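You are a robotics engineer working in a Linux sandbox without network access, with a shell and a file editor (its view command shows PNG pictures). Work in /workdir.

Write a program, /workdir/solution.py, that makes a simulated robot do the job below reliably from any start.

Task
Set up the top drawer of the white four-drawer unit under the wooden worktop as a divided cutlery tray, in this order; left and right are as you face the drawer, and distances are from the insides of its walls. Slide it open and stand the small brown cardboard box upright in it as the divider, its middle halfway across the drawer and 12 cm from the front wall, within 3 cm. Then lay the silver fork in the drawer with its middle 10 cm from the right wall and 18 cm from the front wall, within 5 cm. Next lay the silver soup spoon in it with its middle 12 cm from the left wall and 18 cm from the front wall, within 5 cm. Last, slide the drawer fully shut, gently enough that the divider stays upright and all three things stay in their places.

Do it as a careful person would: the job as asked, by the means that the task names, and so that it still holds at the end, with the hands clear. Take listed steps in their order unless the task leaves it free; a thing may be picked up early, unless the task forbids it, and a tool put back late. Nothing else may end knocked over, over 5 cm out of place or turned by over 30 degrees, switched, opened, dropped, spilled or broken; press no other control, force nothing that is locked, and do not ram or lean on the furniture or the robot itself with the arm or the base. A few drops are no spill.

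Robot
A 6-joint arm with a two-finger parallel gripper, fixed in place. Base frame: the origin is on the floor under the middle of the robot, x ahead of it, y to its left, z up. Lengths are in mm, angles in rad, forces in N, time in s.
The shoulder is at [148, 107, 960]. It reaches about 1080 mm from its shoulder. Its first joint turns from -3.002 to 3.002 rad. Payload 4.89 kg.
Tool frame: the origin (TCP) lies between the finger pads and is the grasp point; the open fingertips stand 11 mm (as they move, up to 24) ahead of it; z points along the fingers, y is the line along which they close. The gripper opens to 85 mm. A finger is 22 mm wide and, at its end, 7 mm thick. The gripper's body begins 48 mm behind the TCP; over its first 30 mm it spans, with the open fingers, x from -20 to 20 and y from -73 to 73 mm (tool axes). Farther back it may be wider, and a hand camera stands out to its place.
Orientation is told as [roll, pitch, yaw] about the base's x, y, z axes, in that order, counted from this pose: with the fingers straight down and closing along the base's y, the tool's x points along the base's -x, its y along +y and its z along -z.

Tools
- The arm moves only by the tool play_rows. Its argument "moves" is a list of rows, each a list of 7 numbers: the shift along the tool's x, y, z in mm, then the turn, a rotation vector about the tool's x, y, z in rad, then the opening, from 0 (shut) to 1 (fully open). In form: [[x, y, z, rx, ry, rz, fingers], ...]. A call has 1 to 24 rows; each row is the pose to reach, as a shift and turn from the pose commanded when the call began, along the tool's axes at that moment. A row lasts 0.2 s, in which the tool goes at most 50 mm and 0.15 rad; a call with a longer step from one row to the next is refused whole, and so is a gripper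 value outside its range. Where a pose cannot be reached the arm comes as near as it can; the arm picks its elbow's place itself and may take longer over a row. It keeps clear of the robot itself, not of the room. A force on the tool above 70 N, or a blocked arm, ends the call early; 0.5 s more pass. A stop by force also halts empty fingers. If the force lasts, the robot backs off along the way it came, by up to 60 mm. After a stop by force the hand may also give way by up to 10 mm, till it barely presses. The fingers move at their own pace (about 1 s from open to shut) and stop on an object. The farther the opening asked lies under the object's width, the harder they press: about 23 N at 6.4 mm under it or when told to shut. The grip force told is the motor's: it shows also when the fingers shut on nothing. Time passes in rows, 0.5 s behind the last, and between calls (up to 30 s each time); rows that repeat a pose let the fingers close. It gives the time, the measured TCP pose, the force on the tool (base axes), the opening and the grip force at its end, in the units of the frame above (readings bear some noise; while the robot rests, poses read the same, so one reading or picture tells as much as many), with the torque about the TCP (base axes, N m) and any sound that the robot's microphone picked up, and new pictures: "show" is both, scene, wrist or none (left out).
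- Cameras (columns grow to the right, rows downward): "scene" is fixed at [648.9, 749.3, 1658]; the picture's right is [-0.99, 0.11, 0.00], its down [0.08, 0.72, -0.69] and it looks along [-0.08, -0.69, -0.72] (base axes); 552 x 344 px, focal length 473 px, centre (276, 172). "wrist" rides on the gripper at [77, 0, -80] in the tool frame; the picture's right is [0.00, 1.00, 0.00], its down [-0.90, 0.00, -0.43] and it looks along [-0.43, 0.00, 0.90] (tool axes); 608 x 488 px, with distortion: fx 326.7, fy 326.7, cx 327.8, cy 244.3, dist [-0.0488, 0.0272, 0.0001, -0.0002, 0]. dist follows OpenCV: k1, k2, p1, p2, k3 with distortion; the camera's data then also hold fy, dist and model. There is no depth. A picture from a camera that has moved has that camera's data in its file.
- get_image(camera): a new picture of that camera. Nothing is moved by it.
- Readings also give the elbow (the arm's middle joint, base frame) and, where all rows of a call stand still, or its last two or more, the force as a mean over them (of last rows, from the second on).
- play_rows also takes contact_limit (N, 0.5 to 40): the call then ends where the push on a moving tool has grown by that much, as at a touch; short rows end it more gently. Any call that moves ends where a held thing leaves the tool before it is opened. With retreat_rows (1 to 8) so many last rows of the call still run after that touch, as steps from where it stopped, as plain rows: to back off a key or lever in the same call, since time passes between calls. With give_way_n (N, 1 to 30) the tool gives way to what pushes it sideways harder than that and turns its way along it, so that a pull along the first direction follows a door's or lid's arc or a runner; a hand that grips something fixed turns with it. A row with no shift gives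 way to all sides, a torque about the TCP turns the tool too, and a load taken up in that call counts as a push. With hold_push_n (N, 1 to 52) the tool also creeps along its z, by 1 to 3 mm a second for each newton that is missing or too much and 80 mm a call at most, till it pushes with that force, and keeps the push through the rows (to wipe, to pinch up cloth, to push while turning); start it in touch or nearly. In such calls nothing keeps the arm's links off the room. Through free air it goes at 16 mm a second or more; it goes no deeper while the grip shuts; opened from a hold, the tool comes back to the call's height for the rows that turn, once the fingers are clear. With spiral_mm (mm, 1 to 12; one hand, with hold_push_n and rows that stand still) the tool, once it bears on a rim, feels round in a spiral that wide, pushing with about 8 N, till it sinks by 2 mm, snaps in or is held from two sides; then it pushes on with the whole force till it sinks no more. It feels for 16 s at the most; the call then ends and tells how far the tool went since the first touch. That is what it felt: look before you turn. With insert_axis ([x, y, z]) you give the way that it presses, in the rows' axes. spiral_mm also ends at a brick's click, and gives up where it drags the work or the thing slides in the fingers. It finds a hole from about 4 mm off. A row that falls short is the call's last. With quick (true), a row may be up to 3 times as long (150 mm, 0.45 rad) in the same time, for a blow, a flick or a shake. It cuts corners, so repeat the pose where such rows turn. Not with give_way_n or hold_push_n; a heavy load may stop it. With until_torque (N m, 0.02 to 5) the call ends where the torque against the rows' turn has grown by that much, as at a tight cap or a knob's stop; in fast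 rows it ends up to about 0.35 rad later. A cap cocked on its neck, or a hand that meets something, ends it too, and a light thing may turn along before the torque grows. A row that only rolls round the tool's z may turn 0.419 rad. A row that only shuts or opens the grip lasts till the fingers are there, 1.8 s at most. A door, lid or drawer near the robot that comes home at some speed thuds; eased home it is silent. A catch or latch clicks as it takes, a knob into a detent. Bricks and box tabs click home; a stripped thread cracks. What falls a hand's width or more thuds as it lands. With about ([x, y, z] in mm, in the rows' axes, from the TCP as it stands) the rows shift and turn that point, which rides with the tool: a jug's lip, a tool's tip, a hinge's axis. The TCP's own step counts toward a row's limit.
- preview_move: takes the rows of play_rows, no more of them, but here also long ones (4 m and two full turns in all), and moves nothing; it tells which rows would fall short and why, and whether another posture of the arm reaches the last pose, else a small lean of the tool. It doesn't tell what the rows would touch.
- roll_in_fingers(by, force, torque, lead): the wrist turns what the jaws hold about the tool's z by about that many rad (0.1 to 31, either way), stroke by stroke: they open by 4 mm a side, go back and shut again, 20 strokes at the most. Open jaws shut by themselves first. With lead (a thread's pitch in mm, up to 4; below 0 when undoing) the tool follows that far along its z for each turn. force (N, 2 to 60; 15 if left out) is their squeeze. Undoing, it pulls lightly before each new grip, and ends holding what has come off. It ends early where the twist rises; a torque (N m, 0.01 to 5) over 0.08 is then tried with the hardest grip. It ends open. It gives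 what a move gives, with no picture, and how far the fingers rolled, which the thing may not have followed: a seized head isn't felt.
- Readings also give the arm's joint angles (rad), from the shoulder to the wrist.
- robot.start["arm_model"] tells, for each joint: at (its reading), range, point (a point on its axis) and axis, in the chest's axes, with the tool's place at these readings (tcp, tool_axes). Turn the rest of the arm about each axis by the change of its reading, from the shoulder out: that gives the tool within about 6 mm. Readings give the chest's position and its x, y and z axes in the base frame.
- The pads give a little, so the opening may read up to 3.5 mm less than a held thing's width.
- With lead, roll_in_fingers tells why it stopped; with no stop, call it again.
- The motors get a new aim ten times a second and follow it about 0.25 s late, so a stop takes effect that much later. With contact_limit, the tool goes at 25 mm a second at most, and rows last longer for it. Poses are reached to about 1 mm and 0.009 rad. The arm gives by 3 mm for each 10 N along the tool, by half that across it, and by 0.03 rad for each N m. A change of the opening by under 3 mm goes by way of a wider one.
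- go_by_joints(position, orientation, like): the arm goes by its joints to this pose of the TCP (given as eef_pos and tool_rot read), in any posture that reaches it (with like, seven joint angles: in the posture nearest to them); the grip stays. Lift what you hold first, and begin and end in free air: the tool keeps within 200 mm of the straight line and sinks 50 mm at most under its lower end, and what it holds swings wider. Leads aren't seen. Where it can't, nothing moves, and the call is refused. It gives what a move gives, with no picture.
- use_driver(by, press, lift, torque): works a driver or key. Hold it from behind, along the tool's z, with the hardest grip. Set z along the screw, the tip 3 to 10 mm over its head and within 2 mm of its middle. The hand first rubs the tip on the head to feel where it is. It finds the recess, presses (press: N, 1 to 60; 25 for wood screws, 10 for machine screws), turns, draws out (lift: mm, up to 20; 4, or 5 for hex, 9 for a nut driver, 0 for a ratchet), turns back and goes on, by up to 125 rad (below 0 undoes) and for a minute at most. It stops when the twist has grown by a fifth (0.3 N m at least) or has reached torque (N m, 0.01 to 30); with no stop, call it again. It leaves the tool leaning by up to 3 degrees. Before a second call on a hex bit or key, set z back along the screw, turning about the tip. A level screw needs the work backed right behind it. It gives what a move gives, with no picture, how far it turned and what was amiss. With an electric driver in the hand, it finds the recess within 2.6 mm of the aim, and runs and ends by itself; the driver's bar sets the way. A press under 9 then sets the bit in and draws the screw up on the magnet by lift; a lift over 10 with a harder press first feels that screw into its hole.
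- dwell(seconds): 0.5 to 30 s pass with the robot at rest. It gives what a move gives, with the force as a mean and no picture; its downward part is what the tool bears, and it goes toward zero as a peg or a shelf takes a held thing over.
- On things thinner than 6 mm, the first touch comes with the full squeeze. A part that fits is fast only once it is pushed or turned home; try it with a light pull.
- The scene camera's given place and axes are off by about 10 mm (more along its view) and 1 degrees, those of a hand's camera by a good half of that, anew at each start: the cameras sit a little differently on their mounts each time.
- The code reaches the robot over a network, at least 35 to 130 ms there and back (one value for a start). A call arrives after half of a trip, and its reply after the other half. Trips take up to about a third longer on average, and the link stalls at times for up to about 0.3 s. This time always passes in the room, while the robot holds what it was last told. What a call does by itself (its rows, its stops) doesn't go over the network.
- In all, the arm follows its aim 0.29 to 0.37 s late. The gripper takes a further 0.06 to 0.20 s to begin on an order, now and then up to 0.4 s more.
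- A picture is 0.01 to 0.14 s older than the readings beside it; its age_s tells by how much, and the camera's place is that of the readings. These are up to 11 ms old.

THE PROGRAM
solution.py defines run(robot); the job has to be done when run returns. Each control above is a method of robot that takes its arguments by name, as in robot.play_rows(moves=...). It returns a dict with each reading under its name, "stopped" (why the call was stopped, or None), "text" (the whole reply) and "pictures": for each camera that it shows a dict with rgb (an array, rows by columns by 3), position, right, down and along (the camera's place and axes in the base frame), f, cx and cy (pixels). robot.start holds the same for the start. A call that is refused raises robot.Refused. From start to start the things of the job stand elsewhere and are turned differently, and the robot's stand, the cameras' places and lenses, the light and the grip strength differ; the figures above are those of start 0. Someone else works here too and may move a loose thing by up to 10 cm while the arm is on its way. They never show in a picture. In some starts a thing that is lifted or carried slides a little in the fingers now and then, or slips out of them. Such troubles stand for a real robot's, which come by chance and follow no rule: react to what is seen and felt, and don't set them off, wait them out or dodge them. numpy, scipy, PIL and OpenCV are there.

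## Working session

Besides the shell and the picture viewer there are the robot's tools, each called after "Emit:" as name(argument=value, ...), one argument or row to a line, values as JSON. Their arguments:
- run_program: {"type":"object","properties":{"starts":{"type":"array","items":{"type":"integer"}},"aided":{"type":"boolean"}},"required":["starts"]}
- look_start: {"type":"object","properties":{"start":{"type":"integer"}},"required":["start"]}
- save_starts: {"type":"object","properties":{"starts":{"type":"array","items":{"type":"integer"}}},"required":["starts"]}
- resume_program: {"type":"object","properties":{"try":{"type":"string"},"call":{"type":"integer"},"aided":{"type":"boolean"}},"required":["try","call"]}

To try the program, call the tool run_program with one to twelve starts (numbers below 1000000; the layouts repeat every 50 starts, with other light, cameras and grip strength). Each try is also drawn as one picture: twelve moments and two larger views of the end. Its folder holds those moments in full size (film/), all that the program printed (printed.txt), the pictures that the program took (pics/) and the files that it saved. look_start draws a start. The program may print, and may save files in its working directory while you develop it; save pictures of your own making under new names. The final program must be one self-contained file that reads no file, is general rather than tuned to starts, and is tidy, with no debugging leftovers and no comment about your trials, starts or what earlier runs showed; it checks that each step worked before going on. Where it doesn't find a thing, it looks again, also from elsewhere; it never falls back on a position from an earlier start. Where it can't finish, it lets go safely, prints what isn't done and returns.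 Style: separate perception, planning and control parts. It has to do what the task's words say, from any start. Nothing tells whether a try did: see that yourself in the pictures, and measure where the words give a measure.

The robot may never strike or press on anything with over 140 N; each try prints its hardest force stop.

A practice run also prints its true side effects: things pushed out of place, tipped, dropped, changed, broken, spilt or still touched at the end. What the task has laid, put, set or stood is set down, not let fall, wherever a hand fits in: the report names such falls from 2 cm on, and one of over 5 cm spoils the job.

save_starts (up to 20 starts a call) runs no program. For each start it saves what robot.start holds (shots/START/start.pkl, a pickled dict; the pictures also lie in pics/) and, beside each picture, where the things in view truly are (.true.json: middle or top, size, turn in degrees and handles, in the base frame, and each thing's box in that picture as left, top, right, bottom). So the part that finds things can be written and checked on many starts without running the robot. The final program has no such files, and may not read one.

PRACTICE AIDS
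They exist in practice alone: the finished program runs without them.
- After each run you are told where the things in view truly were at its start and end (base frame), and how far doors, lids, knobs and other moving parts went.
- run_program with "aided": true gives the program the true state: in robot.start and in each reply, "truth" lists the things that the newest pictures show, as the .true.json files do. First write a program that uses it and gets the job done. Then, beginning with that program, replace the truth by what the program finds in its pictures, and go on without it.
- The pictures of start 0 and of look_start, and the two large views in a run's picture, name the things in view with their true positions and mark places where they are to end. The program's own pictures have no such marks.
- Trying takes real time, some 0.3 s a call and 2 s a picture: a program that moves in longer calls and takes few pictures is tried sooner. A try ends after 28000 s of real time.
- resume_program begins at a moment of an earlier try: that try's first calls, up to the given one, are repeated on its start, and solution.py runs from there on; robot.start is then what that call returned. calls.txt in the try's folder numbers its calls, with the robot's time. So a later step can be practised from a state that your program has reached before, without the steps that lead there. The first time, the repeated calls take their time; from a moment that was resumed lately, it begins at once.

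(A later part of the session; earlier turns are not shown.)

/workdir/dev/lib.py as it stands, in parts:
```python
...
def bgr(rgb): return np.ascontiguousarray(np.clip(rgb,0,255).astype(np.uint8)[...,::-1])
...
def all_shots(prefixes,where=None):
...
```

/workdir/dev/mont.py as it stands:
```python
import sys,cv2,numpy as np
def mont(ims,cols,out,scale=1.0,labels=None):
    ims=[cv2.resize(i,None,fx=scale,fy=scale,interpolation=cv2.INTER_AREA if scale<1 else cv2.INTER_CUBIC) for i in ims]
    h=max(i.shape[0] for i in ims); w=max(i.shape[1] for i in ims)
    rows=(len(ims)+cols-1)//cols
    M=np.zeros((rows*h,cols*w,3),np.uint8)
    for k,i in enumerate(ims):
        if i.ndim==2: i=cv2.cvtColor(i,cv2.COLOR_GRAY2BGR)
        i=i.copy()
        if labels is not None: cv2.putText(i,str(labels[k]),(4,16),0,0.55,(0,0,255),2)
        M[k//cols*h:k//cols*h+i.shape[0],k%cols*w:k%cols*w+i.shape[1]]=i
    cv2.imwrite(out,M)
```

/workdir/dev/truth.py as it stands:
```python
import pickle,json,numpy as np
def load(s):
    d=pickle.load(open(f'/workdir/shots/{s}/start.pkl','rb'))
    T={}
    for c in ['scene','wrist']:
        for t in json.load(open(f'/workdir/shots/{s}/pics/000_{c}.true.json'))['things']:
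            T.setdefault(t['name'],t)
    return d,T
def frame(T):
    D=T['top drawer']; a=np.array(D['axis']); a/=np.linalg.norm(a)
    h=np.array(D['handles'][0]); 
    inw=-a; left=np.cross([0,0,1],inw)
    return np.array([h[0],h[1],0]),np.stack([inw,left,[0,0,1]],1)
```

```bash
cd /workdir && cat src/e_plan.py
```

```text
# ----------------------------------------------------------------------------------------------------------------
# Planning: models of the arm and the kitchen
# ----------------------------------------------------------------------------------------------------------------

class Arm:
    """The arm's kinematics and rough shape in a frame. Joint angles and poses come in batches."""

    def __init__(self, start, frame):
        model = start["arm_model"]
        chest, origin = frame.axes.T @ np.transpose(start["chest axes"]), frame.local(start["chest position"])
        used = length(model["axis"]) > 0.5
        self.rest = np.array(model["at"])[used]
        self.lowest, self.highest = (np.array(model["range"])[used] + [0.15, -0.15]).T
        self.points = np.array(model["point"])[used] @ chest.T + origin
        self.axes = unit(np.array(model["axis"])[used] @ chest.T)
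        self.tcp, self.tool = chest @ model["tcp"] + origin, chest @ np.transpose(model["tool_axes"])
        self.shoulder = self.points[0]
        self.stand = [Block(origin + chest @ [30, -40, -560], np.array([280, 350, 800]), chest),
                      Block(origin + chest @ [-85, -160, 300], np.array([140, 140, 1000]), chest),
                      Block(self.shoulder - 20 * UP, np.array([280, 280, 280]), chest)]

    def forward(self, joints):
        """The tool's position and orientation, and the joints' points and axes."""
        rot, shift, points, axes = np.tile(np.eye(3), (len(joints), 1, 1)), 0, [], []
        for point, axis, angles in zip(self.points, self.axes, (joints - self.rest).T):
            points.append(rot @ point + shift)
            axes.append(rot @ axis)
            rot = rot @ about(axis, angles)
            shift = points[-1] - rot @ point
        return rot @ self.tcp + shift, rot @ self.tool, np.stack(points, 1), np.stack(axes, 1)

    def solve(self, pos, rot):
        """Joint angles with the elbow up that give these poses, and which poses are reached."""
        joints = np.tile([0, 0.3, 1.3, 1.6, np.pi / 2, 0], (len(pos), 1))
        joints[:, 0] = wrap(self.rest[0] + bearing(pos - self.shoulder) - bearing(self.tcp - self.shoulder))
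        joints[:, 5] = turn_vector(inverse(self.forward(joints)[1]) @ rot)[:, 2]
        for _ in range(18):
            pos_now, rot_now, points, axes = self.forward(joints)
            error = np.c_[(pos - pos_now) / 300, turn_vector(rot @ inverse(rot_now))]
            effect = np.concatenate([np.cross(axes, pos_now[:, None] - points) / 300, axes], 2)
            step = np.linalg.solve(effect @ inverse(effect) + 1e-3 * np.eye(6), effect @ error[..., None])[..., 0]
            joints += step / np.maximum(1, np.abs(step).max(1, keepdims=True) / 0.5)
            joints[:, :5] = np.clip(joints[:, :5], self.lowest[:5], self.highest[:5])
        joints[:, 5] = wrap(joints[:, 5])
        return joints, (length(error) < 2e-3) & (np.abs(joints[:, 5]) < self.highest[5])

    def balls(self, joints, opening, load=()):
        """Centres and radii of balls that cover the arm and the hand, and a load of balls in the tool's frame."""
        pos, rot, points, _ = self.forward(joints)
        hand = [(0, 0, -78, 42), (0, 0, -120, 48), (0, 0, -180, 50), (0, 0, -242, 62), (-48, 0, -112, 22),
                (77, 12, -88, 16), (77, -12, -88, 16), (58, 0, -112, 24), *load]
        half, tip = np.full(len(joints), opening / 2), finger_reach(opening)
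        for side in (1, -1):
            hand += [(6, side * (half + 4), tip - 5, 5), (-6, side * (half + 4), tip - 5, 5),
                     (0, side * (half + 12), tip - 30, 13), (0, side * (half + 16), -42, 17),
                     (0, side * (half / 4 + 46), -68, 18)]
        hand = np.stack([np.stack(np.broadcast_arrays(half, *ball)[1:], -1) for ball in hand], 1)
        elbow, wrist = points[:, 2], points[:, 3]
        arm = np.stack([elbow + (wrist - elbow) * share for share in (0, 0.3, 0.55, 0.8, 1)] + [points[:, 4]], 1)
        return (np.concatenate([pos[:, None] + hand[..., :3] @ inverse(rot), arm], 1),
                np.r_[hand[0, :, 3], 80, 55, 55, 60, 80, 80])


@dataclass
class Kitchen:
    """What is known of the kitchen: how far the drawer is pulled out, and where the things were last seen."""
    pulled: float = 0.0
    things: dict = field(default_factory=dict)

    def furniture(self):
        inner, outer, front = INNER_WIDTH / 2, PANEL_WIDTH / 2, PANEL_X - PANEL_THICKNESS / 2
        out, run, wall = self.pulled, (-1500, WORKTOP_END_Y), inner + WALL_THICKNESS
        spans = {
            "worktop": [(WORKTOP_EDGE_X - 3, 650), run, (WORKTOP_Z - WORKTOP_THICKNESS, WORKTOP_Z)],
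            "cupboards": [(front, 650), run, (0, WORKTOP_Z)],
            "other handles": [(-10, front), run, (0, FLOOR_Z - 20)],
            "back of the worktop": [(520, 650), run, (0, 1400)],
            "kettle's corner": [(330, 650), (10, WORKTOP_END_Y), (0, 1150)],
            "side table": [(-350, 650), (WORKTOP_END_Y + 70, 1500), (0, WORKTOP_Z)],
            "things on the side table": [(200, 650), (WORKTOP_END_Y + 70, 1500), (0, 1200)],
            "handle": [(-6 - out, 6 - out), (-HANDLE_LENGTH / 2, HANDLE_LENGTH / 2), (HANDLE_Z - 6, HANDLE_Z + 6)],
            "front panel": [(front - out, front + PANEL_THICKNESS - out), (-outer, outer), (720, PANEL_TOP_Z)],
            "front wall": [(front - out, FRONT_WALL_X + 3 - out), (-wall, wall), (FLOOR_Z, RIM_Z)],
            "left wall": [(front - out, front), (inner - 3, wall), (FLOOR_Z, RIM_Z)],
            "right wall": [(front - out, front), (-wall, 3 - inner), (FLOOR_Z, RIM_Z)],
            "drawer floor": [(front - out, front), (-wall, wall), (720, FLOOR_Z)]}
        return [Block.spanning(*span) for span in spans.values()]

    def obstacles(self, margin=0.0, without=None):
        loose = [block for kind, thing in self.things.items() if kind is not without for block in thing.blocks(margin)]
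        return self.furniture() + loose

    def goal(self, kind):
        """The thing as it is to end, lengthwise from front to back."""
        return Thing(kind, np.array([FRONT_WALL_X + kind.from_front - self.pulled, kind.to_left,
                                     FLOOR_Z + kind.size[2] / 2]), np.eye(3))

    def in_place(self, thing):
        """Whether a thing is the right way up and well within its tolerance."""
        miss = length(thing.centre - self.goal(thing.kind).centre)
        return thing.axes[2, 2] > 0.9 and miss < 0.6 * thing.kind.tolerance


# ----------------------------------------------------------------------------------------------------------------
# Planning: moves
# ----------------------------------------------------------------------------------------------------------------

@dataclass
class Grip:
    """One pose of the tool at a thing, or a batch of them."""
    pos: np.ndarray
    rot: np.ndarray
    opening: np.ndarray       # of the fingers, as they come and go
    way: np.ndarray           # the hand's step for each mm of height, as it comes and goes
    held_centre: np.ndarray   # the thing's pose in the tool's frame, once the fingers are shut
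    held_axes: np.ndarray
    cost: np.ndarray

    def __getitem__(self, index):
        return Grip(*(part[index] for part in vars(self).values()))

    def above(self, height):
        return self.pos + self.way * height

    def moved_to(self, thing):
        """The same grip when the held thing has been lowered into another pose."""
        rot = thing.axes @ inverse(self.held_axes)
        return replace(self, pos=thing.centre - apply(rot, self.held_centre), rot=rot, way=0 * self.way + UP,
                       opening=0 * self.opening + thing.kind.grip_width + 24)

    def load(self, kind):
        """Balls in the tool's frame that cover the held thing."""
        room = np.maximum(np.array(kind.size) / 2 - 12, 0)
        inside = np.unique(choices(np.linspace(-1, 1, 5), (-1, 1), (-1, 1)).T * room, axis=0)
        return [(*(self.held_centre + self.held_axes @ point), 14) for point in inside]


def fingertip_depth(rot, opening):
    """How far the lowest corner of a fingertip lies under the TCP."""
    slope = np.abs(rot[..., 2, :])
    return slope[..., 0] * FINGER_WIDTH / 2 + slope[..., 1] * (opening / 2 + FINGER_THICKNESS) \
        + slope[..., 2] * finger_reach(opening)


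def way_out(rot):
    """The step for each mm of height of a hand that rises and draws back along its fingers."""
    way = UP - rot[..., 2]
    return way / way[..., 2:]


def possible_grips(thing):
    """Ways to take hold of a thing, the plainest first.

    The hand may be pitched about the line along which it closes. It may also be skewed or rolled against the
    thing, which then turns into line as the fingers shut.
    """
    along, is_box = thing.axes[:, 0], thing.kind is BOX
    shift, pitch, skew, roll, side, margin = choices(
        (0, 16, -16), both_ways(10, 20, 30, 38, 44, 49), both_ways(15) if is_box else both_ways(12, 24, 36, 48, 60),
        both_ways(10, 20, 30) if is_box else [0], (0, np.pi), (17, 8))
    in_line = about(UP, bearing(along) + side) @ FINGERS_DOWN @ about(Y, pitch)
    mismatch = about(UP, skew) @ about(along, roll)
    pivot = thing.centre + np.outer(shift, along)
    if is_box:
        pivot[:, 2] += thing.height / 2 - 17
        reach = np.zeros_like(pivot)
    else:
        pad = np.outer(np.sin(2 * pitch), -X) * FINGER_WIDTH / 2 + finger_reach(0) * UP
        reach = flat(apply(in_line, pad)) - np.outer(fingertip_depth(in_line, 0), UP)
        pivot[:, 2] = thing.level
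    width = thing.kind.grip_width
    opening = (width + 2 * margin + FINGER_WIDTH * np.abs(np.sin(skew)) + 40 * np.abs(np.sin(roll))) / np.cos(skew)
    rot = mismatch @ in_line
    cost = np.degrees(np.abs(pitch) + 1.5 * np.abs(skew) + 1.3 * np.abs(roll)) + np.abs(shift) - 3 * margin
    return Grip(pivot - apply(mismatch, reach), rot, np.minimum(opening, FULL_OPENING), way_out(rot),
                apply(inverse(in_line), thing.centre - pivot + reach), inverse(in_line) @ thing.axes,
                cost)[np.argsort(cost)]


class Planner:
    """Chooses poses that the arm reaches without touching anything."""

    def __init__(self, arm, kitchen):
        self.arm, self.kitchen = arm, kitchen

    def clearances(self, joints, opening, blocks, load=()):
        """How far each of the arm's balls is from the nearest obstacle."""
        centres, radii = self.arm.balls(joints, opening, load)
        return np.min([block.distance(centres) - radii for block in blocks + self.arm.stand], axis=0)

    def possible(self, pos, rot, opening, blocks, clearance=-0.5):
        joints, reached = self.arm.solve(pos, rot)
        return reached & (self.clearances(joints, opening, blocks).min(1) > clearance)

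    def approachable(self, grips, heights, blocks):
        """Which of the grips can be come to through these heights above them."""
        good = np.ones(len(grips.pos), bool)
        for height in heights:
            if good.any():
                some = grips[good]
                good[good] = self.possible(some.above(height), some.rot, some.opening, blocks)
        return good

    def route(self, joints, pos, rot, opening, load=()):
        """Poses that lead from these joint angles to a pose, over the obstacles where need be."""
        goal, reached = self.arm.solve(pos[None], rot[None])
        if not reached[0]:
            raise Trouble("a pose is out of reach")
        ends, blocks = np.r_[[joints], goal], self.kitchen.obstacles()
        needed = np.minimum(self.clearances(ends, opening, blocks, load).min(0), 24) - 4
        end_pos, end_rot = self.arm.forward(ends)[:2]
        for rise, back in sorted(product((0, 20, 45, 90, 160, 260), (0, 50, 120, -50)), key=np.linalg.norm):
            vias, reached = self.arm.solve(end_pos + rise * UP - back * unit(flat(end_pos - self.arm.shoulder)), end_rot)
            corners = [joints, *vias[reached], goal[0]] if rise or back else ends
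            path = np.concatenate([np.linspace(a, b, 2 + int(np.abs(b - a).max() / 0.01))
                                   for a, b in zip(corners, corners[1:])])
            if (self.clearances(path, opening, blocks, load) > needed).all():
                return list(zip(*self.arm.forward(path)[:2]))[1:-1] + [(pos, rot)]
        raise Trouble("there is no free way for the arm")

    def viewpoint(self, joints, target, distance, direction, roll=None):
        """A pose from which the hand camera sees the target, as nearly as may be in this direction."""
        slant, azimuth, spin, scale = choices(np.radians(np.arange(1, 80, 12)), *[np.arange(12) * np.pi / 6] * 2,
                                              (1, 0.8))
        camera = about(UP, azimuth) @ about(Y, -slant) @ FINGERS_DOWN @ about(UP, spin)
        rot = camera @ about(Y, CAMERA_TILT)
        pos = target - camera[..., 2] * distance * scale[:, None] - rot @ CAMERA_PLACE
        options, reached = self.arm.solve(pos, rot)
        cost = np.arccos(np.clip(camera[..., 2] @ unit(direction), -1, 1)) + (1 - scale) \
            + 0.06 * length(options - joints) + 0.15 * np.abs(options[:, 4] - np.pi / 2)
        if roll is not None:
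            cost += 0.3 * np.abs(options[:, 5] - roll)
        cost[~reached | (self.clearances(options, FULL_OPENING, self.kitchen.obstacles()).min(1) < 50)] = np.inf
        if np.isinf(cost.min()):
            raise Trouble("there is no place to look from")
        return pos[cost.argmin()], rot[cost.argmin()]

    def drawer_stroke(self, goal):
        """The grip, on the handle or else on the front panel's edge, that slides the drawer farthest towards a goal.

        Gives the tool's pose, the width that it holds, and the pull that it gets to.
        """
        lean, swivel, side, across = choices(np.radians([70, 62, 80, 0]), both_ways(15, 30), (1, -1), (0, 1, -1))
        on_handle = lean > 0
        rot = about(Y, -lean) @ about(UP, side * np.pi / 2) @ FINGERS_DOWN @ about(Y, swivel)
        shut = np.where(on_handle[:, None], HANDLE_Z * UP + np.outer(across, 30 * Y),
                        [PANEL_X, 0, PANEL_TOP_Z - 4] + np.outer(across, 70 * Y))
        width = np.where(on_handle, HANDLE_THICKNESS, PANEL_THICKNESS)
        pulls = np.linspace(self.kitchen.pulled, goal, 13)
        going, farthest = np.ones(len(rot), bool), np.zeros(len(rot), int)
        for step, pulled in enumerate(pulls):
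            blocks, pos = Kitchen(pulled).furniture(), shut - pulled * X
            going &= self.possible(pos, rot, width + DRAWER_PLAY, blocks, 3)
            free = going & self.possible(pos - DRAWER_APPROACH * rot[..., 2], rot, width + DRAWER_PLAY, blocks, 3)
            going &= free | (step > 0)
            farthest[free] = step
        best = np.argmax(farthest + on_handle - np.abs(swivel) - 0.2 * np.abs(across))
        if farthest[best] == 0:
            raise Trouble("the drawer is out of reach")
        return shut[best] - pulls[0] * X, rot[best], width[best], pulls[farthest[best]]

    def transfer(self, joints, thing, goals):
        """The plainest way to take a thing and set it down as one of the goals: (pick, place, goal), or None."""
        grips, plans = possible_grips(thing), []
        for first in range(0, len(grips.pos), 200):
            picks = grips[first:first + 200]
            picks = picks[self.approachable(picks, (0, HOVER / 2, HOVER), self.kitchen.obstacles(4))]
            for rank, goal in enumerate(goals):
                blocks, top = self.kitchen.obstacles(4, without=thing.kind) + goal.blocks(), CARRY_Z - goal.level
                good = picks[self.approachable(picks.moved_to(goal), (0, top, top / 3, top * 2 / 3), blocks)]
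                if len(good.pos):
                    taking, leaving = (self.arm.solve(grip.pos, grip.rot)[0] for grip in (good, good.moved_to(goal)))
                    cost = good.cost + 8 * length(leaving - taking) + 2 * length(taking - joints) + rank
                    plans.append((cost.min(), good[cost.argmin()], goal))
            if plans:
                _, pick, goal = min(plans, key=lambda plan: plan[0])
                return pick, pick.moved_to(goal), goal
        return None

    def handier_places(self, thing):
        """Free places on the worktop for a piece of cutlery that are nearer to the arm, the nearest first."""
        others = [block for kind, other in self.kitchen.things.items() if kind is not thing.kind
                  for block in other.blocks()]
        places = []
        for x, y, angle in choices(range(80, 200, 25), range(-280, 160, 40), np.arange(12) * np.pi / 6).T:
            place = Thing(thing.kind, np.array([x, y, thing.centre[2]]), about(UP, angle))
            line = place.centre + np.outer(np.linspace(-0.5, 0.5, 9), heading(angle)) * thing.kind.size[0]
            if line[:, 0].min() > WORKTOP_EDGE_X + 45 and line[:, 1].min() > SINK_Y + 45 \
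                    and all(block.distance(line).min() > 45 for block in others):
                places.append(place)

        def effort(place):
            out = flat(place.centre - self.arm.shoulder)
            return length(out) - 100 * abs(unit(out) @ place.axes[:, 0])

        return sorted((place for place in places if effort(place) < effort(thing) - 20), key=effort)[:16]

    def next_move(self, joints, thing):
        """How to bring a thing to its place, or else to where that will be possible."""
        goal = self.kitchen.goal(thing.kind)
        plan = self.transfer(joints, thing, [goal, replace(goal, axes=about(UP, np.pi))]) \
            or self.transfer(joints, thing, self.handier_places(thing))
        if plan is None:
            raise Trouble("there is no way to take hold of it")
        return plan

    def carrying_poses(self, pos, pick, place, goal):
        """Poses by which a lifted thing gets over its goal, with the worktop or the drawer always under it."""
        end = place.above(CARRY_Z - goal.level)
        crossing = np.interp(WORKTOP_EDGE_X, [end[0], pos[0]], [end[1], pos[1]])
        via = pos + (np.clip(pos[1], -130, 130) - pos[1]) * Y
        detour = end[0] < WORKTOP_EDGE_X < pos[0] and abs(crossing) > 150 \
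            and self.possible(via[None], pick.rot[None], 0.0, self.kitchen.obstacles())[0]
        return [(via, pick.rot)] * bool(detour) + [(end, place.rot)]
```

```bash
cd /workdir && cat src/g_job.py dev/hook.py dev/lib.py
```

```text
# ----------------------------------------------------------------------------------------------------------------
# Control: the job
# ----------------------------------------------------------------------------------------------------------------

class Job:
    """The steps of the job. Each checks that it worked, and raises Trouble where it can't be done."""

    def __init__(self, robot):
        self.start, self.hand, self.kitchen = robot.start, Hand(robot), Kitchen()
        self.mount, self.planner, self.laid = np.zeros(6), None, set()

    def use_frame(self, frame):
        self.hand.frame, self.planner = frame, Planner(Arm(self.start, frame), self.kitchen)

    def travel(self, pos, rot, load=()):
        self.hand.follow(self.planner.route(self.hand.joints, pos, rot, self.hand.width, load), 22.0 if load else 35.0)

    def look_at(self, target, distance, direction, roll=None):
        self.hand.opening = FULL_OPENING
        self.travel(*self.planner.viewpoint(self.hand.joints, np.array(target), distance, np.array(direction), roll))
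        return self.hand.shot()

    def view_of(self, shot):
        return shot.view(self.hand.frame, self.mount)

    def notice(self, shot):
        """Note the things that a shot shows, and give them."""
        seen = find_things(self.view_of(shot), self.kitchen)
        self.kitchen.things.update(seen)
        return seen

    # Finding the furniture

    def find_furniture(self):
        for rise in (0, 80, 80):
            self.hand.line(self.hand.pos + rise * UP)
            frame = find_worktop(self.hand.picture("scene")) or find_worktop(self.hand.picture("wrist"))
            if frame:
                return self.survey(frame)
        raise Trouble("the worktop wasn't found")

    def survey(self, rough):
        """Look at the worktop from several sides, to true up the hand camera and the kitchen frame."""
        self.use_frame(rough)
        shots = []
        for x, y, direction, roll in SURVEY:
            shots.append(self.look_at([x, y, WORKTOP_Z], 340, direction, roll))
            mount = calibrate_mount(shots, rough) if len(shots) >= 4 else None
            frame = None if mount is None else refine_frame(shots, rough, mount)
            if frame:
                self.mount = mount
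                self.use_frame(frame)
                for shot in shots:
                    self.notice(shot)
                return
        raise Trouble("the worktop couldn't be measured")

    # The drawer

    def open_drawer(self):
        self.look_at([0, 0, HANDLE_Z], 260, [1, 0, -0.45])
        self.look_at([0, 0, HANDLE_Z], 200, [1, 0, -1.0], 0.0)
        self.slide_drawer(WORKING_PULL)
        self.look_at([FRONT_WALL_X - WORKING_PULL / 2 - 60, 0, FLOOR_Z], 450, [0.1, 0, -1])

    def shut_drawer(self):
        self.slide_drawer(0.0)

    def slide_drawer(self, goal):
        for _ in range(5):
            pos, rot, width, pulled = self.planner.drawer_stroke(goal)
            self.hand.opening = width + DRAWER_PLAY
            self.travel(pos - DRAWER_APPROACH * rot[:, 2], rot)
            try:
                self.stroke(pos, rot, width, pulled)
            finally:
                self.hand.grip(width + DRAWER_PLAY)
                self.hand.line(self.hand.pos - DRAWER_APPROACH * rot[:, 2], step=12)
            if abs(self.kitchen.pulled - goal) < 6:
                return
        raise Trouble("the drawer didn't go all the way")

    def stroke(self, pos, rot, width, pulled):
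        """Take hold of the drawer and slide it; the last of the way home goes by feel."""
        hand, kitchen = self.hand, self.kitchen
        hand.shot()
        if hand.feel(pos, rot):
            raise Trouble("something is in the way of the drawer's grip")
        hand.grip(0)
        if abs(hand.width - width) > 4:
            raise Trouble("the fingers didn't get hold of the drawer")
        home = hand.pos + kitchen.pulled * X
        try:
            hand.line(home - max(pulled, 20) * X, step=12)
            if pulled == 0 and not hand.feel(home + 12 * X, force=9, step=2):
                raise Trouble("the drawer's stop wasn't felt")
        finally:
            kitchen.pulled = max(0.0, home[0] - hand.pos[0])
        if abs(hand.width - width) > 4:
            raise Trouble("the drawer slipped from the fingers")

    # The things

    def search(self, kind):
        """Look for a thing where it should be, then all over the worktop and the drawer, from several sides."""
        last = self.kitchen.things.pop(kind, None)
        spots = [(150, -150, WORKTOP_Z), (FRONT_WALL_X + 160 - self.kitchen.pulled, 0, FLOOR_Z),
                 (300, -250, WORKTOP_Z), (150, 80, WORKTOP_Z)]
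        looks = [(last.centre, 300, -UP)] if last else []
        looks += [(spot, 380, side - UP) for side in (0 * X, 0.5 * X, 0.5 * Y, -0.5 * Y) for spot in spots]
        for look in looks:
            if kind in self.notice(self.look_at(*look)):
                return self.kitchen.things[kind]
        raise Trouble(f"the {kind.name} wasn't found")

    def put_away(self, kind):
        thing = self.kitchen.things.get(kind) or self.search(kind)
        for _ in range(8):
            if kind in self.laid and self.kitchen.in_place(thing):
                return
            try:
                self.move(thing)
                self.laid.add(kind)
            except Trouble as trouble:
                print(f"The {kind.name} needs another go: {trouble}.")
                self.laid.discard(kind)
                self.let_go(kind)
            thing = self.search(kind)
        if not self.kitchen.in_place(thing):
            raise Trouble(f"the {kind.name} couldn't be brought to its place")

    def move(self, thing):
        pick, place, goal = self.come_over(thing)
        self.take(thing.kind, pick)
        self.carry(pick, place, goal)
        self.set_down(place, goal)

    def come_over(self, thing):
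        """Bring the open hand over a thing and see that it still lies there. Gives the plan for moving it."""
        for tolerance in (5, 6, 8, 10):
            pick, place, goal = self.planner.next_move(self.hand.joints, thing)
            self.hand.opening = pick.opening
            self.travel(pick.above(HOVER), pick.rot)
            seen = self.notice(self.hand.shot()).get(thing.kind)
            if seen is None:
                raise Trouble("it is no longer there")
            if seen.gap_to(thing) < tolerance:
                return replace(pick, pos=pick.pos + seen.centre - thing.centre), place, goal
            thing = seen
        raise Trouble("its place is unsure")

    def take(self, kind, pick):
        hand, level = self.hand, self.kitchen.things[kind].level
        if hand.feel(pick.above(45), pick.rot):
            raise Trouble("the hand met something on its way down")
        hand.shot()
        if hand.feel(pick.pos if kind is BOX else pick.above(8), pick.rot):
            raise Trouble("the hand met something on its way down")
        if kind is not BOX:
            growth = fingertip_depth(pick.rot, 0) - fingertip_depth(pick.rot, pick.opening)
            hand.feel(pick.pos - (growth + 6) * UP, pick.rot, force=2.5, step=2)
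            height = hand.pos[2] + growth + 1
            if height > pick.pos[2] + 6:
                raise Trouble("the fingers came down on something")
            hand.line(flat(pick.pos) + height * UP, pick.rot)
        hand.shot()
        hand.grip(0)
        self.check_held(kind)
        hand.line(pick.above(CARRY_Z - level), step=10)
        del self.kitchen.things[kind]
        hand.shot()
        self.check_held(kind)

    def check_held(self, kind):
        if abs(self.hand.width - kind.grip_width) > 4:
            raise Trouble("it isn't properly in the fingers")

    def carry(self, pick, place, goal):
        load = pick.load(goal.kind)
        for pos, rot in self.planner.carrying_poses(self.hand.pos, pick, place, goal):
            self.travel(pos, rot, load)
            self.check_held(goal.kind)
        self.hand.shot()

    def set_down(self, place, goal):
        """Lower the held thing till it rests, and let go of it."""
        hand = self.hand
        if not hand.feel(place.above(10), place.rot):
            hand.feel(place.pos - 12 * UP, place.rot, force=2.5, step=2)
        self.check_held(goal.kind)
        if hand.pos[2] > place.pos[2] + 4:
            hand.feel(place.pos - 12 * UP, place.rot, force=7, step=2)
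        if hand.pos[2] > place.pos[2] + 18:
            raise Trouble("it came to rest too high")
        hand.shot()
        hand.grip(place.opening)
        self.kitchen.things[goal.kind] = goal
        hand.line(place.above(HOVER), step=15)

    def let_go(self, kind):
        """Set down whatever may still be in the fingers, and lift the hand clear."""
        hand = self.hand
        if hand.opening == 0 and hand.width > 1.5:
            hand.feel(flat(hand.pos) + FLOOR_Z * UP, force=4)
        if hand.opening == 0:
            hand.grip(hand.width + 24)
        if hand.pos[2] < CARRY_Z + 60:
            hand.line(hand.pos + 60 * way_out(hand.rot), step=15)

    def check_tray(self):
        """See that all three things are in their places, and put right what isn't."""
        for kind in (BOX, FORK, SPOON):
            self.search(kind)
            self.put_away(kind)


def run(robot):
    job = Job(robot)
    steps = [("finding the drawer unit", job.find_furniture),
             ("opening the drawer", job.open_drawer),
             ("standing the box in it", lambda: job.put_away(BOX)),
             ("laying the fork in it", lambda: job.put_away(FORK)),
             ("laying the spoon in it", lambda: job.put_away(SPOON)),
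             ("checking the tray", job.check_tray),
             ("shutting the drawer", job.shut_drawer)]
    for done, (_, step) in enumerate(steps):
        try:
            step()
        except Trouble as trouble:
            print(f"Stopped: {trouble}. Not done: {', '.join(name for name, _ in steps[done:])}.")
            return
    print("The cutlery tray is set up and the drawer is shut.")


# ---- development hook ----
import pickle as _pickle, time as _time, traceback as _tb
_job_run, _Job = run, Job
_S = dict(truth=None, job=None, frame=None, shots=[], log=[])
_NAMES = {'stock cube box': BOX, 'fork': FORK, 'soup spoon': SPOON}
def _log(*a):
    _S['log'].append(' '.join(map(str, a)))
def _r(v): return np.round(v, 1).tolist()
def _true_frame(ts):
    D = [t for t in ts if t['name'] == 'top drawer'][0]
    a = -unit(np.array(D['axis'], float))
    return Frame(np.array([*D['handles'][0][:2], 0.]) + a * D['now'], np.round(bearing(a) / (np.pi / 4)) * np.pi / 4)
def _where():
    return '>'.join(f.name for f in _tb.extract_stack() if f.name in vars(_Job))
class _Spy:
    def __init__(self, robot):
        self.robot, self.start, self.Refused, self.n = robot, robot.start, robot.Refused, 0
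    def play_rows(self, **k):
        self.n += 1
        r = self.robot.play_rows(**k); f = _S['job'].hand.frame
        extra = [l for l in r['text'].split('\n') if not l.startswith(('time', 'eef', 'tool_rot', 'force:', 'moment', 'grip_w', 'finger_f', 'joint', 'elbow', 'chest', 'pictures', 'mean f', 'stopped'))]
        _log(self.n, r['time'], _where(), len(k['moves']), k.get('contact_limit', ''), 'pos', _r(f.local(r['eef_pos'])), 'F', _r(np.array(r['force']) @ f.axes), 'w', r['grip_width'], 'ff', r['finger_force'], (r['stopped'] or '')[:110], extra or '')
        return r
    def get_image(self, **k):
        self.n += 1
        r = self.robot.get_image(**k); h = _S['job'].hand; pic = dict(r['pictures'][k['camera']])
        _S['truth'] = r.get('truth'); _S.setdefault('by_id', {})[id(r['pictures'][k['camera']])] = r.get('truth')
        _S.setdefault('keep', []).append(r)
        pic['png'] = cv2.imencode('.png', np.asarray(pic.pop('rgb'), np.uint8))[1]
        _S['shots'].append(dict(n=self.n, cam=k['camera'], pic=pic, pose=h.pose_in(Frame()), width=h.width, truth=r.get('truth'), where=_where(),
                                frame=(h.frame.origin, h.frame.angle), mount=_S['job'].mount, pulled=_S['job'].kitchen.pulled))
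        _log(self.n, 'shot', len(_S['shots']) - 1, k['camera'], _where(), [(t['name'][:5], _r(h.frame.local(t['centre'])), round(np.degrees(wrap(np.radians(t['yaw']) - h.frame.angle))), t['tilt']) for t in r.get('truth') or [] if t['name'] in _NAMES])
        return r
class Job(_Job):
    def __init__(self, robot):
        super().__init__(robot); _S['job'] = self
    def use_frame(self, frame):
        super().use_frame(frame)
        if _S['frame'] is not None:
            _log('FRAME error', _r(_S['frame'].local(frame.origin)), round(np.degrees(wrap(frame.angle - _S['frame'].angle)), 2), 'mount', _r(self.mount[:3]), np.round(np.degrees(self.mount[3:]), 2).tolist())
            if STUB and self.mount.any():
                super().use_frame(frame.moved(-Y * _S['frame'].local(frame.origin)[1]))
    def notice(self, shot):
        ts = _S['by_id'].get(id(shot.picture)); f = self.hand.frame
        if STUB and ts is not None:
            seen = {}
            for t in ts:
                if t['name'] in _NAMES:
                    k = _NAMES[t['name']]; c = f.local(t['centre'])
                    c[2] = (WORKTOP_Z if c[2] > 880 else FLOOR_Z) + k.size[2] / 2
                    seen[k] = Thing(k, c, about(UP, np.radians(t['yaw']) - f.angle))
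            self.kitchen.things.update(seen)
        else:
            seen = super().notice(shot)
        _log('  SEEN', [(k.name, _r(t.centre), round(np.degrees(bearing(t.axes[:, 0]))), round(t.height)) for k, t in seen.items()])
        return seen
    def come_over(self, thing):
        pick, place, goal = super().come_over(thing); y = pick.rot[:, 1]; t = self.kitchen.things[thing.kind]
        _log('  PLAN', thing.kind.name, f"lean{np.degrees(np.arccos(-pick.rot[2,2])):.0f} roll{np.degrees(np.arcsin(abs(y[2]))):.0f} skew{np.degrees(np.arcsin(abs(unit(flat(y))@t.axes[:,0]))):.0f} w{pick.opening:.0f}", 'pick', _r(pick.pos), 'place', _r(place.pos), 'goal', _r(goal.centre))
        return pick, place, goal
def run(robot):
    if robot.start.get('truth'):
        _S['frame'] = _true_frame(robot.start['truth'])
    t0 = _time.process_time()
    try:
        _job_run(_Spy(robot))
    finally:
        _log('cpu', round(_time.process_time() - t0))
        open('log.txt', 'w').write('\n'.join(_S['log']) + '\n')
        _pickle.dump(_S['shots'], open('shots.pkl', 'wb'))
import sys,glob,pickle,time; sys.path.insert(0,'/workdir/dev')
exec(compile(''.join(open(f).read() for f in sorted(glob.glob('/workdir/src/[a-e]_*.py'))),'parts','exec'))
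import truth
from mont import mont
NAMES={'stock cube box':BOX,'fork':FORK,'soup spoon':SPOON}
def true_frame(s):
    d,T=truth.load(s%50); o,R=truth.frame(T); return Frame(o,bearing(R[:,0]))
def true_things(ts,f):
    return {NAMES[t['name']]:Thing(NAMES[t['name']],f.local(t['centre']),about(UP,np.radians(t['yaw'])-f.angle)) for t in ts if t['name'] in NAMES}
def load_run(name):
    s=int(name.split('start')[1]); out=pickle.load(open(f'/workdir/runs/{name}/shots.pkl','rb'))
    for r in out:
        r['pic']['rgb']=cv2.imdecode(r['pic'].pop('png'),1); r['shot']=Shot(r['pic'],*r['pose'],r['width']); r['run']=name; r['start']=s
        r['frame']=Frame(*r['frame'])
    return out
def bgr(rgb): return np.ascontiguousarray(np.clip(rgb,0,255).astype(np.uint8)[...,::-1])
import os
def all_shots(prefixes,where=None):
    for run in sorted(os.listdir('/workdir/runs')):
        if run[:3] in prefixes and os.path.exists(f'/workdir/runs/{run}/shots.pkl'):
            R=load_run(run); mount=R[-1]['mount']; f=true_frame(R[0]['start'])
            for k,r in enumerate(R):
                if r['cam']=='wrist' and (where is None or any(w in r['where'] for w in where)):
                    r['id']=f"{run[:3]}_{r['start']}:{k}"; r['mount']=mount; r['f']=f; r['view']=r['shot'].view(f,mount)
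                    r['things']=true_things(r['truth'] or [],f); r['tilt']={NAMES[t['name']]:t['tilt'] for t in r['truth'] or [] if t['name'] in NAMES}
                    yield r
```

```bash
cd /workdir/dev && cat mont.py t5.py t6.py p1.py truth.py && ls ../runs && (time python p1.py) 2>&1 | tail -60
```

```text
import sys,cv2,numpy as np
def mont(ims,cols,out,scale=1.0,labels=None):
    ims=[cv2.resize(i,None,fx=scale,fy=scale,interpolation=cv2.INTER_AREA if scale<1 else cv2.INTER_CUBIC) for i in ims]
    h=max(i.shape[0] for i in ims); w=max(i.shape[1] for i in ims)
    rows=(len(ims)+cols-1)//cols
    M=np.zeros((rows*h,cols*w,3),np.uint8)
    for k,i in enumerate(ims):
        if i.ndim==2: i=cv2.cvtColor(i,cv2.COLOR_GRAY2BGR)
        i=i.copy()
        if labels is not None: cv2.putText(i,str(labels[k]),(4,16),0,0.55,(0,0,255),2)
        M[k//cols*h:k//cols*h+i.shape[0],k%cols*w:k%cols*w+i.shape[1]]=i
    cv2.imwrite(out,M)
import sys,glob; sys.path.insert(0,'/workdir/dev')
exec(''.join(open(f).read() for f in sorted(glob.glob('/workdir/src/[ab]_*.py'))))
import truth
pts=grid((X,-700,900),(Y,-1500,1200),4.0)+UP*910
acc=np.zeros(pts.shape); n=np.zeros(pts.shape[:2])
for s in range(50):
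    d,T=truth.load(s); o,R=truth.frame(T)
    f=Frame(o,bearing(R[:,0]))
    for cam in ('scene',):
        v=View(d['pictures'][cam],f); rgb,seen=v.sample(pts)
        acc+=rgb*seen[...,None]; n+=seen
m=(acc/np.maximum(n,1)[...,None]).astype(np.uint8)[::-1,::-1,::-1]
m=cv2.resize(m,None,fx=2,fy=2)
for x in range(-600,900,200): cv2.line(m,(0,(900-x)//2),(1400,(900-x)//2),(0,0,255),1); cv2.putText(m,str(x),(0,(900-x)//2),0,0.5,(0,0,255))
for y in range(-1400,1200,200): cv2.line(m,((1200-y)//2,0),((1200-y)//2,800),(0,0,255),1); cv2.putText(m,str(y),((1200-y)//2,12),0,0.5,(0,0,255))
cv2.imwrite('view/plan.png',m)
import sys,glob; sys.path.insert(0,'/workdir/dev')
exec(''.join(open(f).read() for f in sorted(glob.glob('/workdir/src/[ab]_*.py'))))
import truth
from mont import mont
pts=grid((X,-400,400),(Y,-400,400),2.0)+UP*797
ims=[];ids=[0,5,26,38,13,28]
for s in ids:
    d,T=truth.load(s)
    v=View(d['pictures']['scene'],Frame()); rgb,seen=v.sample(pts)
    m=np.ascontiguousarray((np.sqrt(rgb/255)*255*seen[...,None]).astype(np.uint8)[::-1,::-1,::-1])
    for k in range(0,400,50): cv2.line(m,(0,k),(400,k),(0,0,255),1); cv2.line(m,(k,0),(k,400),(0,0,255),1)
    ims.append(m)
mont(ims,3,'view/ped.png',1.0,ids)
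out=[]
for s in range(50):
    d,T=truth.load(s); o,R=truth.frame(T); f=Frame(o,bearing(R[:,0]))
    b=f.local([60,0,0]); out.append(f"{s}:({b[0]:.0f},{b[1]:.0f},{np.degrees(-f.angle):.0f})")
print(' '.join(out))
from lib import *
def desc(g,t):
    y=g.rot[:,1]; return f"lean{np.degrees(np.arccos(-g.rot[2,2])):.0f} roll{np.degrees(np.arcsin(abs(y[2]))):.0f} skew{np.degrees(np.arcsin(abs(unit(flat(y))@t.axes[:,0]))):.0f} w{g.opening:.0f}"
for s in (map(int,sys.argv[1:]) if sys.argv[1:] else range(50)):
    d,T=truth.load(s); f=true_frame(s); K=Kitchen(0,true_things(T.values(),f)); P=Planner(Arm(d,f),K)
    out=[]; t0=time.time()
    try:
        for goal in (WORKING_PULL,0):
            while K.pulled!=goal:
                _,_,w,p=P.drawer_stroke(goal); K.pulled=p; out.append(f"{'H' if w<15 else 'P'}{p:.0f}")
            if goal:
                for k in (BOX,FORK,SPOON):
                    if k not in K.things: out.append('?'); continue
                    for n in range(3):
                        t=K.things[k]; G=K.goal(k)
                        r=P.transfer(P.arm.rest,t,[G,replace(G,axes=about(UP,np.pi))]); via=''
                        if r is None: r=P.transfer(P.arm.rest,t,P.handier_places(t)); via=' VIA'
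                        if r is None: out.append(f'{k.name} FAIL'); del K.things[k]; break
                        out.append(f"[{k.name} {desc(r[0],t)}{via}]"); K.things[k]=r[2]
                        if not via: break
    except Trouble as e: out.append(f'TROUBLE {e}')
    print(s,' '.join(out),f'{time.time()-t0:.0f}s',flush=True)
import pickle,json,numpy as np
def load(s):
    d=pickle.load(open(f'/workdir/shots/{s}/start.pkl','rb'))
    T={}
    for c in ['scene','wrist']:
        for t in json.load(open(f'/workdir/shots/{s}/pics/000_{c}.true.json'))['things']:
            T.setdefault(t['name'],t)
    return d,T
def frame(T):
    D=T['top drawer']; a=np.array(D['axis']); a/=np.linalg.norm(a)
    h=np.array(D['handles'][0]); 
    inw=-a; left=np.cross([0,0,1],inw)
    return np.array([h[0],h[1],0]),np.stack([inw,left,[0,0,1]],1)
002_start1
005_start1
006_start1
007_start1
008_start1
009_start12
009_start14
009_start30
010_start12
010_start7
011_start0
011_start16
011_start2
011_start20
011_start27
011_start28
011_start30
011_start36
011_start43
011_start49
011_start5
011_start8
0 H370 [box lean0 roll0 skew0 w58] [fork lean10 roll0 skew0 w43] [spoon lean20 roll0 skew0 w43] H0 3s
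1 H370 [box lean0 roll0 skew0 w58] [fork lean0 roll0 skew0 w43] [spoon lean0 roll0 skew0 w43] H0 5s
2 H308 P370 [box lean0 roll0 skew0 w58] [fork lean0 roll0 skew0 w43] [spoon lean10 roll0 skew0 w43] P123 H0 8s
3 H370 [box lean10 roll0 skew0 w58] [fork lean30 roll0 skew12 w49] [spoon lean30 roll0 skew0 w43] H0 4s
4 H370 [box lean10 roll10 skew0 w65] [fork lean20 roll0 skew0 w43] [spoon lean20 roll0 skew0 w43] H0 5s
5 H308 P370 [box lean10 roll0 skew0 w58] [fork lean0 roll0 skew0 w43] [spoon lean49 roll0 skew24 w57 VIA] [spoon lean0 roll0 skew0 w43] P123 H0 6s
6 H370 [box lean20 roll20 skew0 w72] [fork lean0 roll0 skew0 w43] [spoon lean44 roll0 skew12 w49 VIA] [spoon lean0 roll0 skew0 w43] H0 7s
7 H216 P370 [box lean0 roll0 skew0 w58] [fork lean20 roll0 skew0 w43] [spoon lean30 roll0 skew0 w43] P123 H0 5s
8 H370 [box lean30 roll30 skew0 w78] [fork lean49 roll0 skew36 w69 VIA] [fork lean30 roll0 skew0 w43] [spoon lean20 roll0 skew0 w43] H0 4s
9 H370 [box lean10 roll0 skew0 w58] [fork lean30 roll0 skew48 w85] [spoon lean30 roll0 skew12 w49] H0 4s
10 H278 P370 [box lean20 roll20 skew0 w72] [fork lean10 roll0 skew0 w43] [spoon lean20 roll0 skew0 w43] P123 H0 5s
11 H370 [box lean0 roll0 skew0 w58] [fork lean30 roll0 skew24 w57] [spoon lean20 roll0 skew0 w43] H0 5s
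12 H370 [box lean20 roll20 skew0 w72] [fork lean49 roll0 skew60 w85 VIA] [fork lean20 roll0 skew0 w43] [spoon lean10 roll0 skew0 w43] H0 5s
13 H278 P370 [box lean20 roll20 skew0 w72] [fork lean20 roll0 skew12 w49] [spoon lean0 roll0 skew0 w43] P123 H0 6s
14 H370 [box lean31 roll30 skew0 w78] [fork lean20 roll0 skew0 w43] [spoon lean30 roll0 skew12 w49] H0 2s
15 H370 [box lean0 roll0 skew0 w58] [fork lean20 roll0 skew0 w43] [spoon lean10 roll0 skew0 w43] H0 5s
16 H185 P370 [box lean30 roll30 skew0 w78] [fork lean0 roll0 skew0 w43] [spoon lean10 roll0 skew0 w43] P123 H0 7s
17 H370 [box lean10 roll10 skew0 w65] [fork lean10 roll0 skew0 w43] [spoon lean30 roll0 skew0 w43] H0 4s
18 H370 [box lean10 roll10 skew0 w65] [fork lean0 roll0 skew0 w43] [spoon lean30 roll0 skew0 w43] H0 4s
19 H370 [box lean0 roll0 skew0 w58] [fork lean20 roll0 skew12 w49] [spoon lean20 roll0 skew0 w43] H0 4s
20 H370 [box lean30 roll30 skew0 w78] [fork lean30 roll0 skew0 w43] [spoon lean30 roll0 skew0 w43] H0 4s
21 H247 P370 [box lean0 roll0 skew0 w58] [fork lean0 roll0 skew0 w43] [spoon lean30 roll0 skew24 w57] P123 H0 9s
22 H370 [box lean0 roll0 skew0 w58] [fork lean30 roll0 skew24 w57] [spoon lean30 roll0 skew24 w57] H0 4s
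23 H370 [box lean0 roll0 skew0 w58] [fork lean0 roll0 skew0 w43] [spoon lean30 roll0 skew48 w85] H0 3s
24 H370 [box lean10 roll0 skew0 w58] [fork lean20 roll0 skew0 w43] [spoon lean20 roll0 skew48 w85] H0 3s
25 H308 P370 [box lean0 roll0 skew0 w58] [fork lean0 roll0 skew0 w43] [spoon lean10 roll0 skew0 w43] P123 H0 4s
26 H370 [box lean0 roll0 skew0 w58] [fork lean0 roll0 skew0 w43] [spoon lean20 roll0 skew0 w43] H0 2s
27 H216 P370 [box lean0 roll0 skew0 w58] [fork lean0 roll0 skew0 w43] [spoon lean49 roll0 skew24 w57 VIA] [spoon lean0 roll0 skew0 w43] P123 H0 5s
28 H216 P370 [box lean0 roll0 skew0 w58] [fork lean10 roll0 skew0 w43] [spoon lean30 roll0 skew0 w43] P123 H0 4s
29 H370 [box lean0 roll0 skew0 w58] [fork lean0 roll0 skew0 w43] [spoon lean0 roll0 skew0 w43] H0 4s
30 H370 [box lean10 roll10 skew0 w65] [fork lean30 roll0 skew48 w85] [spoon lean44 roll0 skew48 w85 VIA] [spoon lean30 roll0 skew0 w43] H0 4s
31 H370 [box lean0 roll0 skew0 w58] [fork lean30 roll0 skew48 w85] [spoon lean30 roll0 skew0 w43] H0 2s
32 H370 [box lean20 roll20 skew0 w72] [fork lean20 roll0 skew0 w43] [spoon lean20 roll0 skew0 w43] H0 2s
33 H370 [box lean10 roll0 skew0 w58] [fork lean10 roll0 skew0 w43] [spoon lean20 roll0 skew0 w43] H0 2s
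34 H370 [box lean0 roll0 skew0 w58] [fork lean10 roll0 skew0 w43] [spoon lean20 roll0 skew0 w43] H0 3s
35 H370 [box lean22 roll10 skew0 w65] [fork lean20 roll0 skew0 w43] [spoon lean30 roll0 skew60 w85] H0 3s
36 H216 P370 [box lean0 roll0 skew0 w58] [fork lean30 roll0 skew24 w57] [spoon lean10 roll0 skew0 w43] P123 H0 4s
37 H370 [box lean0 roll0 skew0 w58] [fork lean0 roll0 skew0 w43] [spoon lean0 roll0 skew0 w43] H0 3s
38 H247 P370 [box lean0 roll0 skew0 w58] [fork lean0 roll0 skew0 w43] [spoon lean0 roll0 skew0 w43] P123 H0 4s
39 H370 [box lean0 roll0 skew0 w58] [fork lean0 roll0 skew0 w43] [spoon lean20 roll0 skew0 w43] H0 3s
40 H370 [box lean0 roll0 skew0 w58] [fork lean0 roll0 skew0 w43] [spoon lean30 roll0 skew48 w85] H0 3s
41 H370 [box lean0 roll0 skew0 w58] [fork lean0 roll0 skew0 w43] [spoon lean20 roll0 skew12 w49] H0 2s
42 H370 [box lean0 roll0 skew0 w58] [fork lean0 roll0 skew0 w43] [spoon lean30 roll0 skew24 w57] H0 3s
43 H370 [box lean0 roll0 skew0 w58] [fork lean0 roll0 skew0 w43] [spoon lean49 roll0 skew36 w69 VIA] [spoon lean0 roll0 skew0 w43] H0 4s
44 H370 [box lean0 roll0 skew0 w58] [fork lean0 roll0 skew0 w43] [spoon lean30 roll0 skew12 w49] H0 3s
45 H308 P370 [box lean0 roll0 skew0 w58] [fork lean0 roll0 skew0 w43] [spoon lean30 roll0 skew0 w43] P123 H0 4s
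46 H370 [box lean10 roll0 skew0 w58] [fork lean20 roll0 skew0 w43] [spoon lean30 roll0 skew0 w43] H0 2s
47 H154 P370 [box lean0 roll0 skew0 w58] [fork lean0 roll0 skew0 w43] [spoon lean30 roll0 skew0 w43] P123 H0 4s
48 H308 P370 [box lean0 roll0 skew0 w58] [fork lean0 roll0 skew0 w43] [spoon lean30 roll0 skew24 w57] P123 H0 4s
49 H370 [box lean10 roll0 skew0 w58] [fork lean30 roll0 skew0 w43] [spoon lean49 roll0 skew60 w85 VIA] [spoon lean10 roll0 skew0 w43] H0 3s

real	3m22.093s
user	2m42.870s
sys	0m0.419s
```

```bash
cd /workdir/dev && cat > v1.py <<'E'
from lib import *
S=list(all_shots(('011',),None))
import collections
print(len(S), collections.Counter(r['where'] for r in S))
sel=[r for r in S if r['start']==int(sys.argv[1])]
a,b=int(sys.argv[2]),int(sys.argv[3])
mont([bgr(r['pic']['rgb']) for r in sel[a:b]],4,'../view/a.png',0.7,[r['id']+' '+r['where'].split('>')[-1] for r in sel[a:b]])
E
python v1.py 20 0 16
```

```text
457 Counter({'put_away>move>take': 141, 'put_away>move>come_over>come_over': 52, 'put_away>search>look_at': 52, 'find_furniture>survey>look_at': 49, 'open_drawer>look_at': 35, 'put_away>move>carry': 35, 'put_away>move>set_down': 31, 'check_tray>search>look_at': 30, 'open_drawer>slide_drawer>stroke': 16, 'shut_drawer>slide_drawer>stroke': 16})
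```

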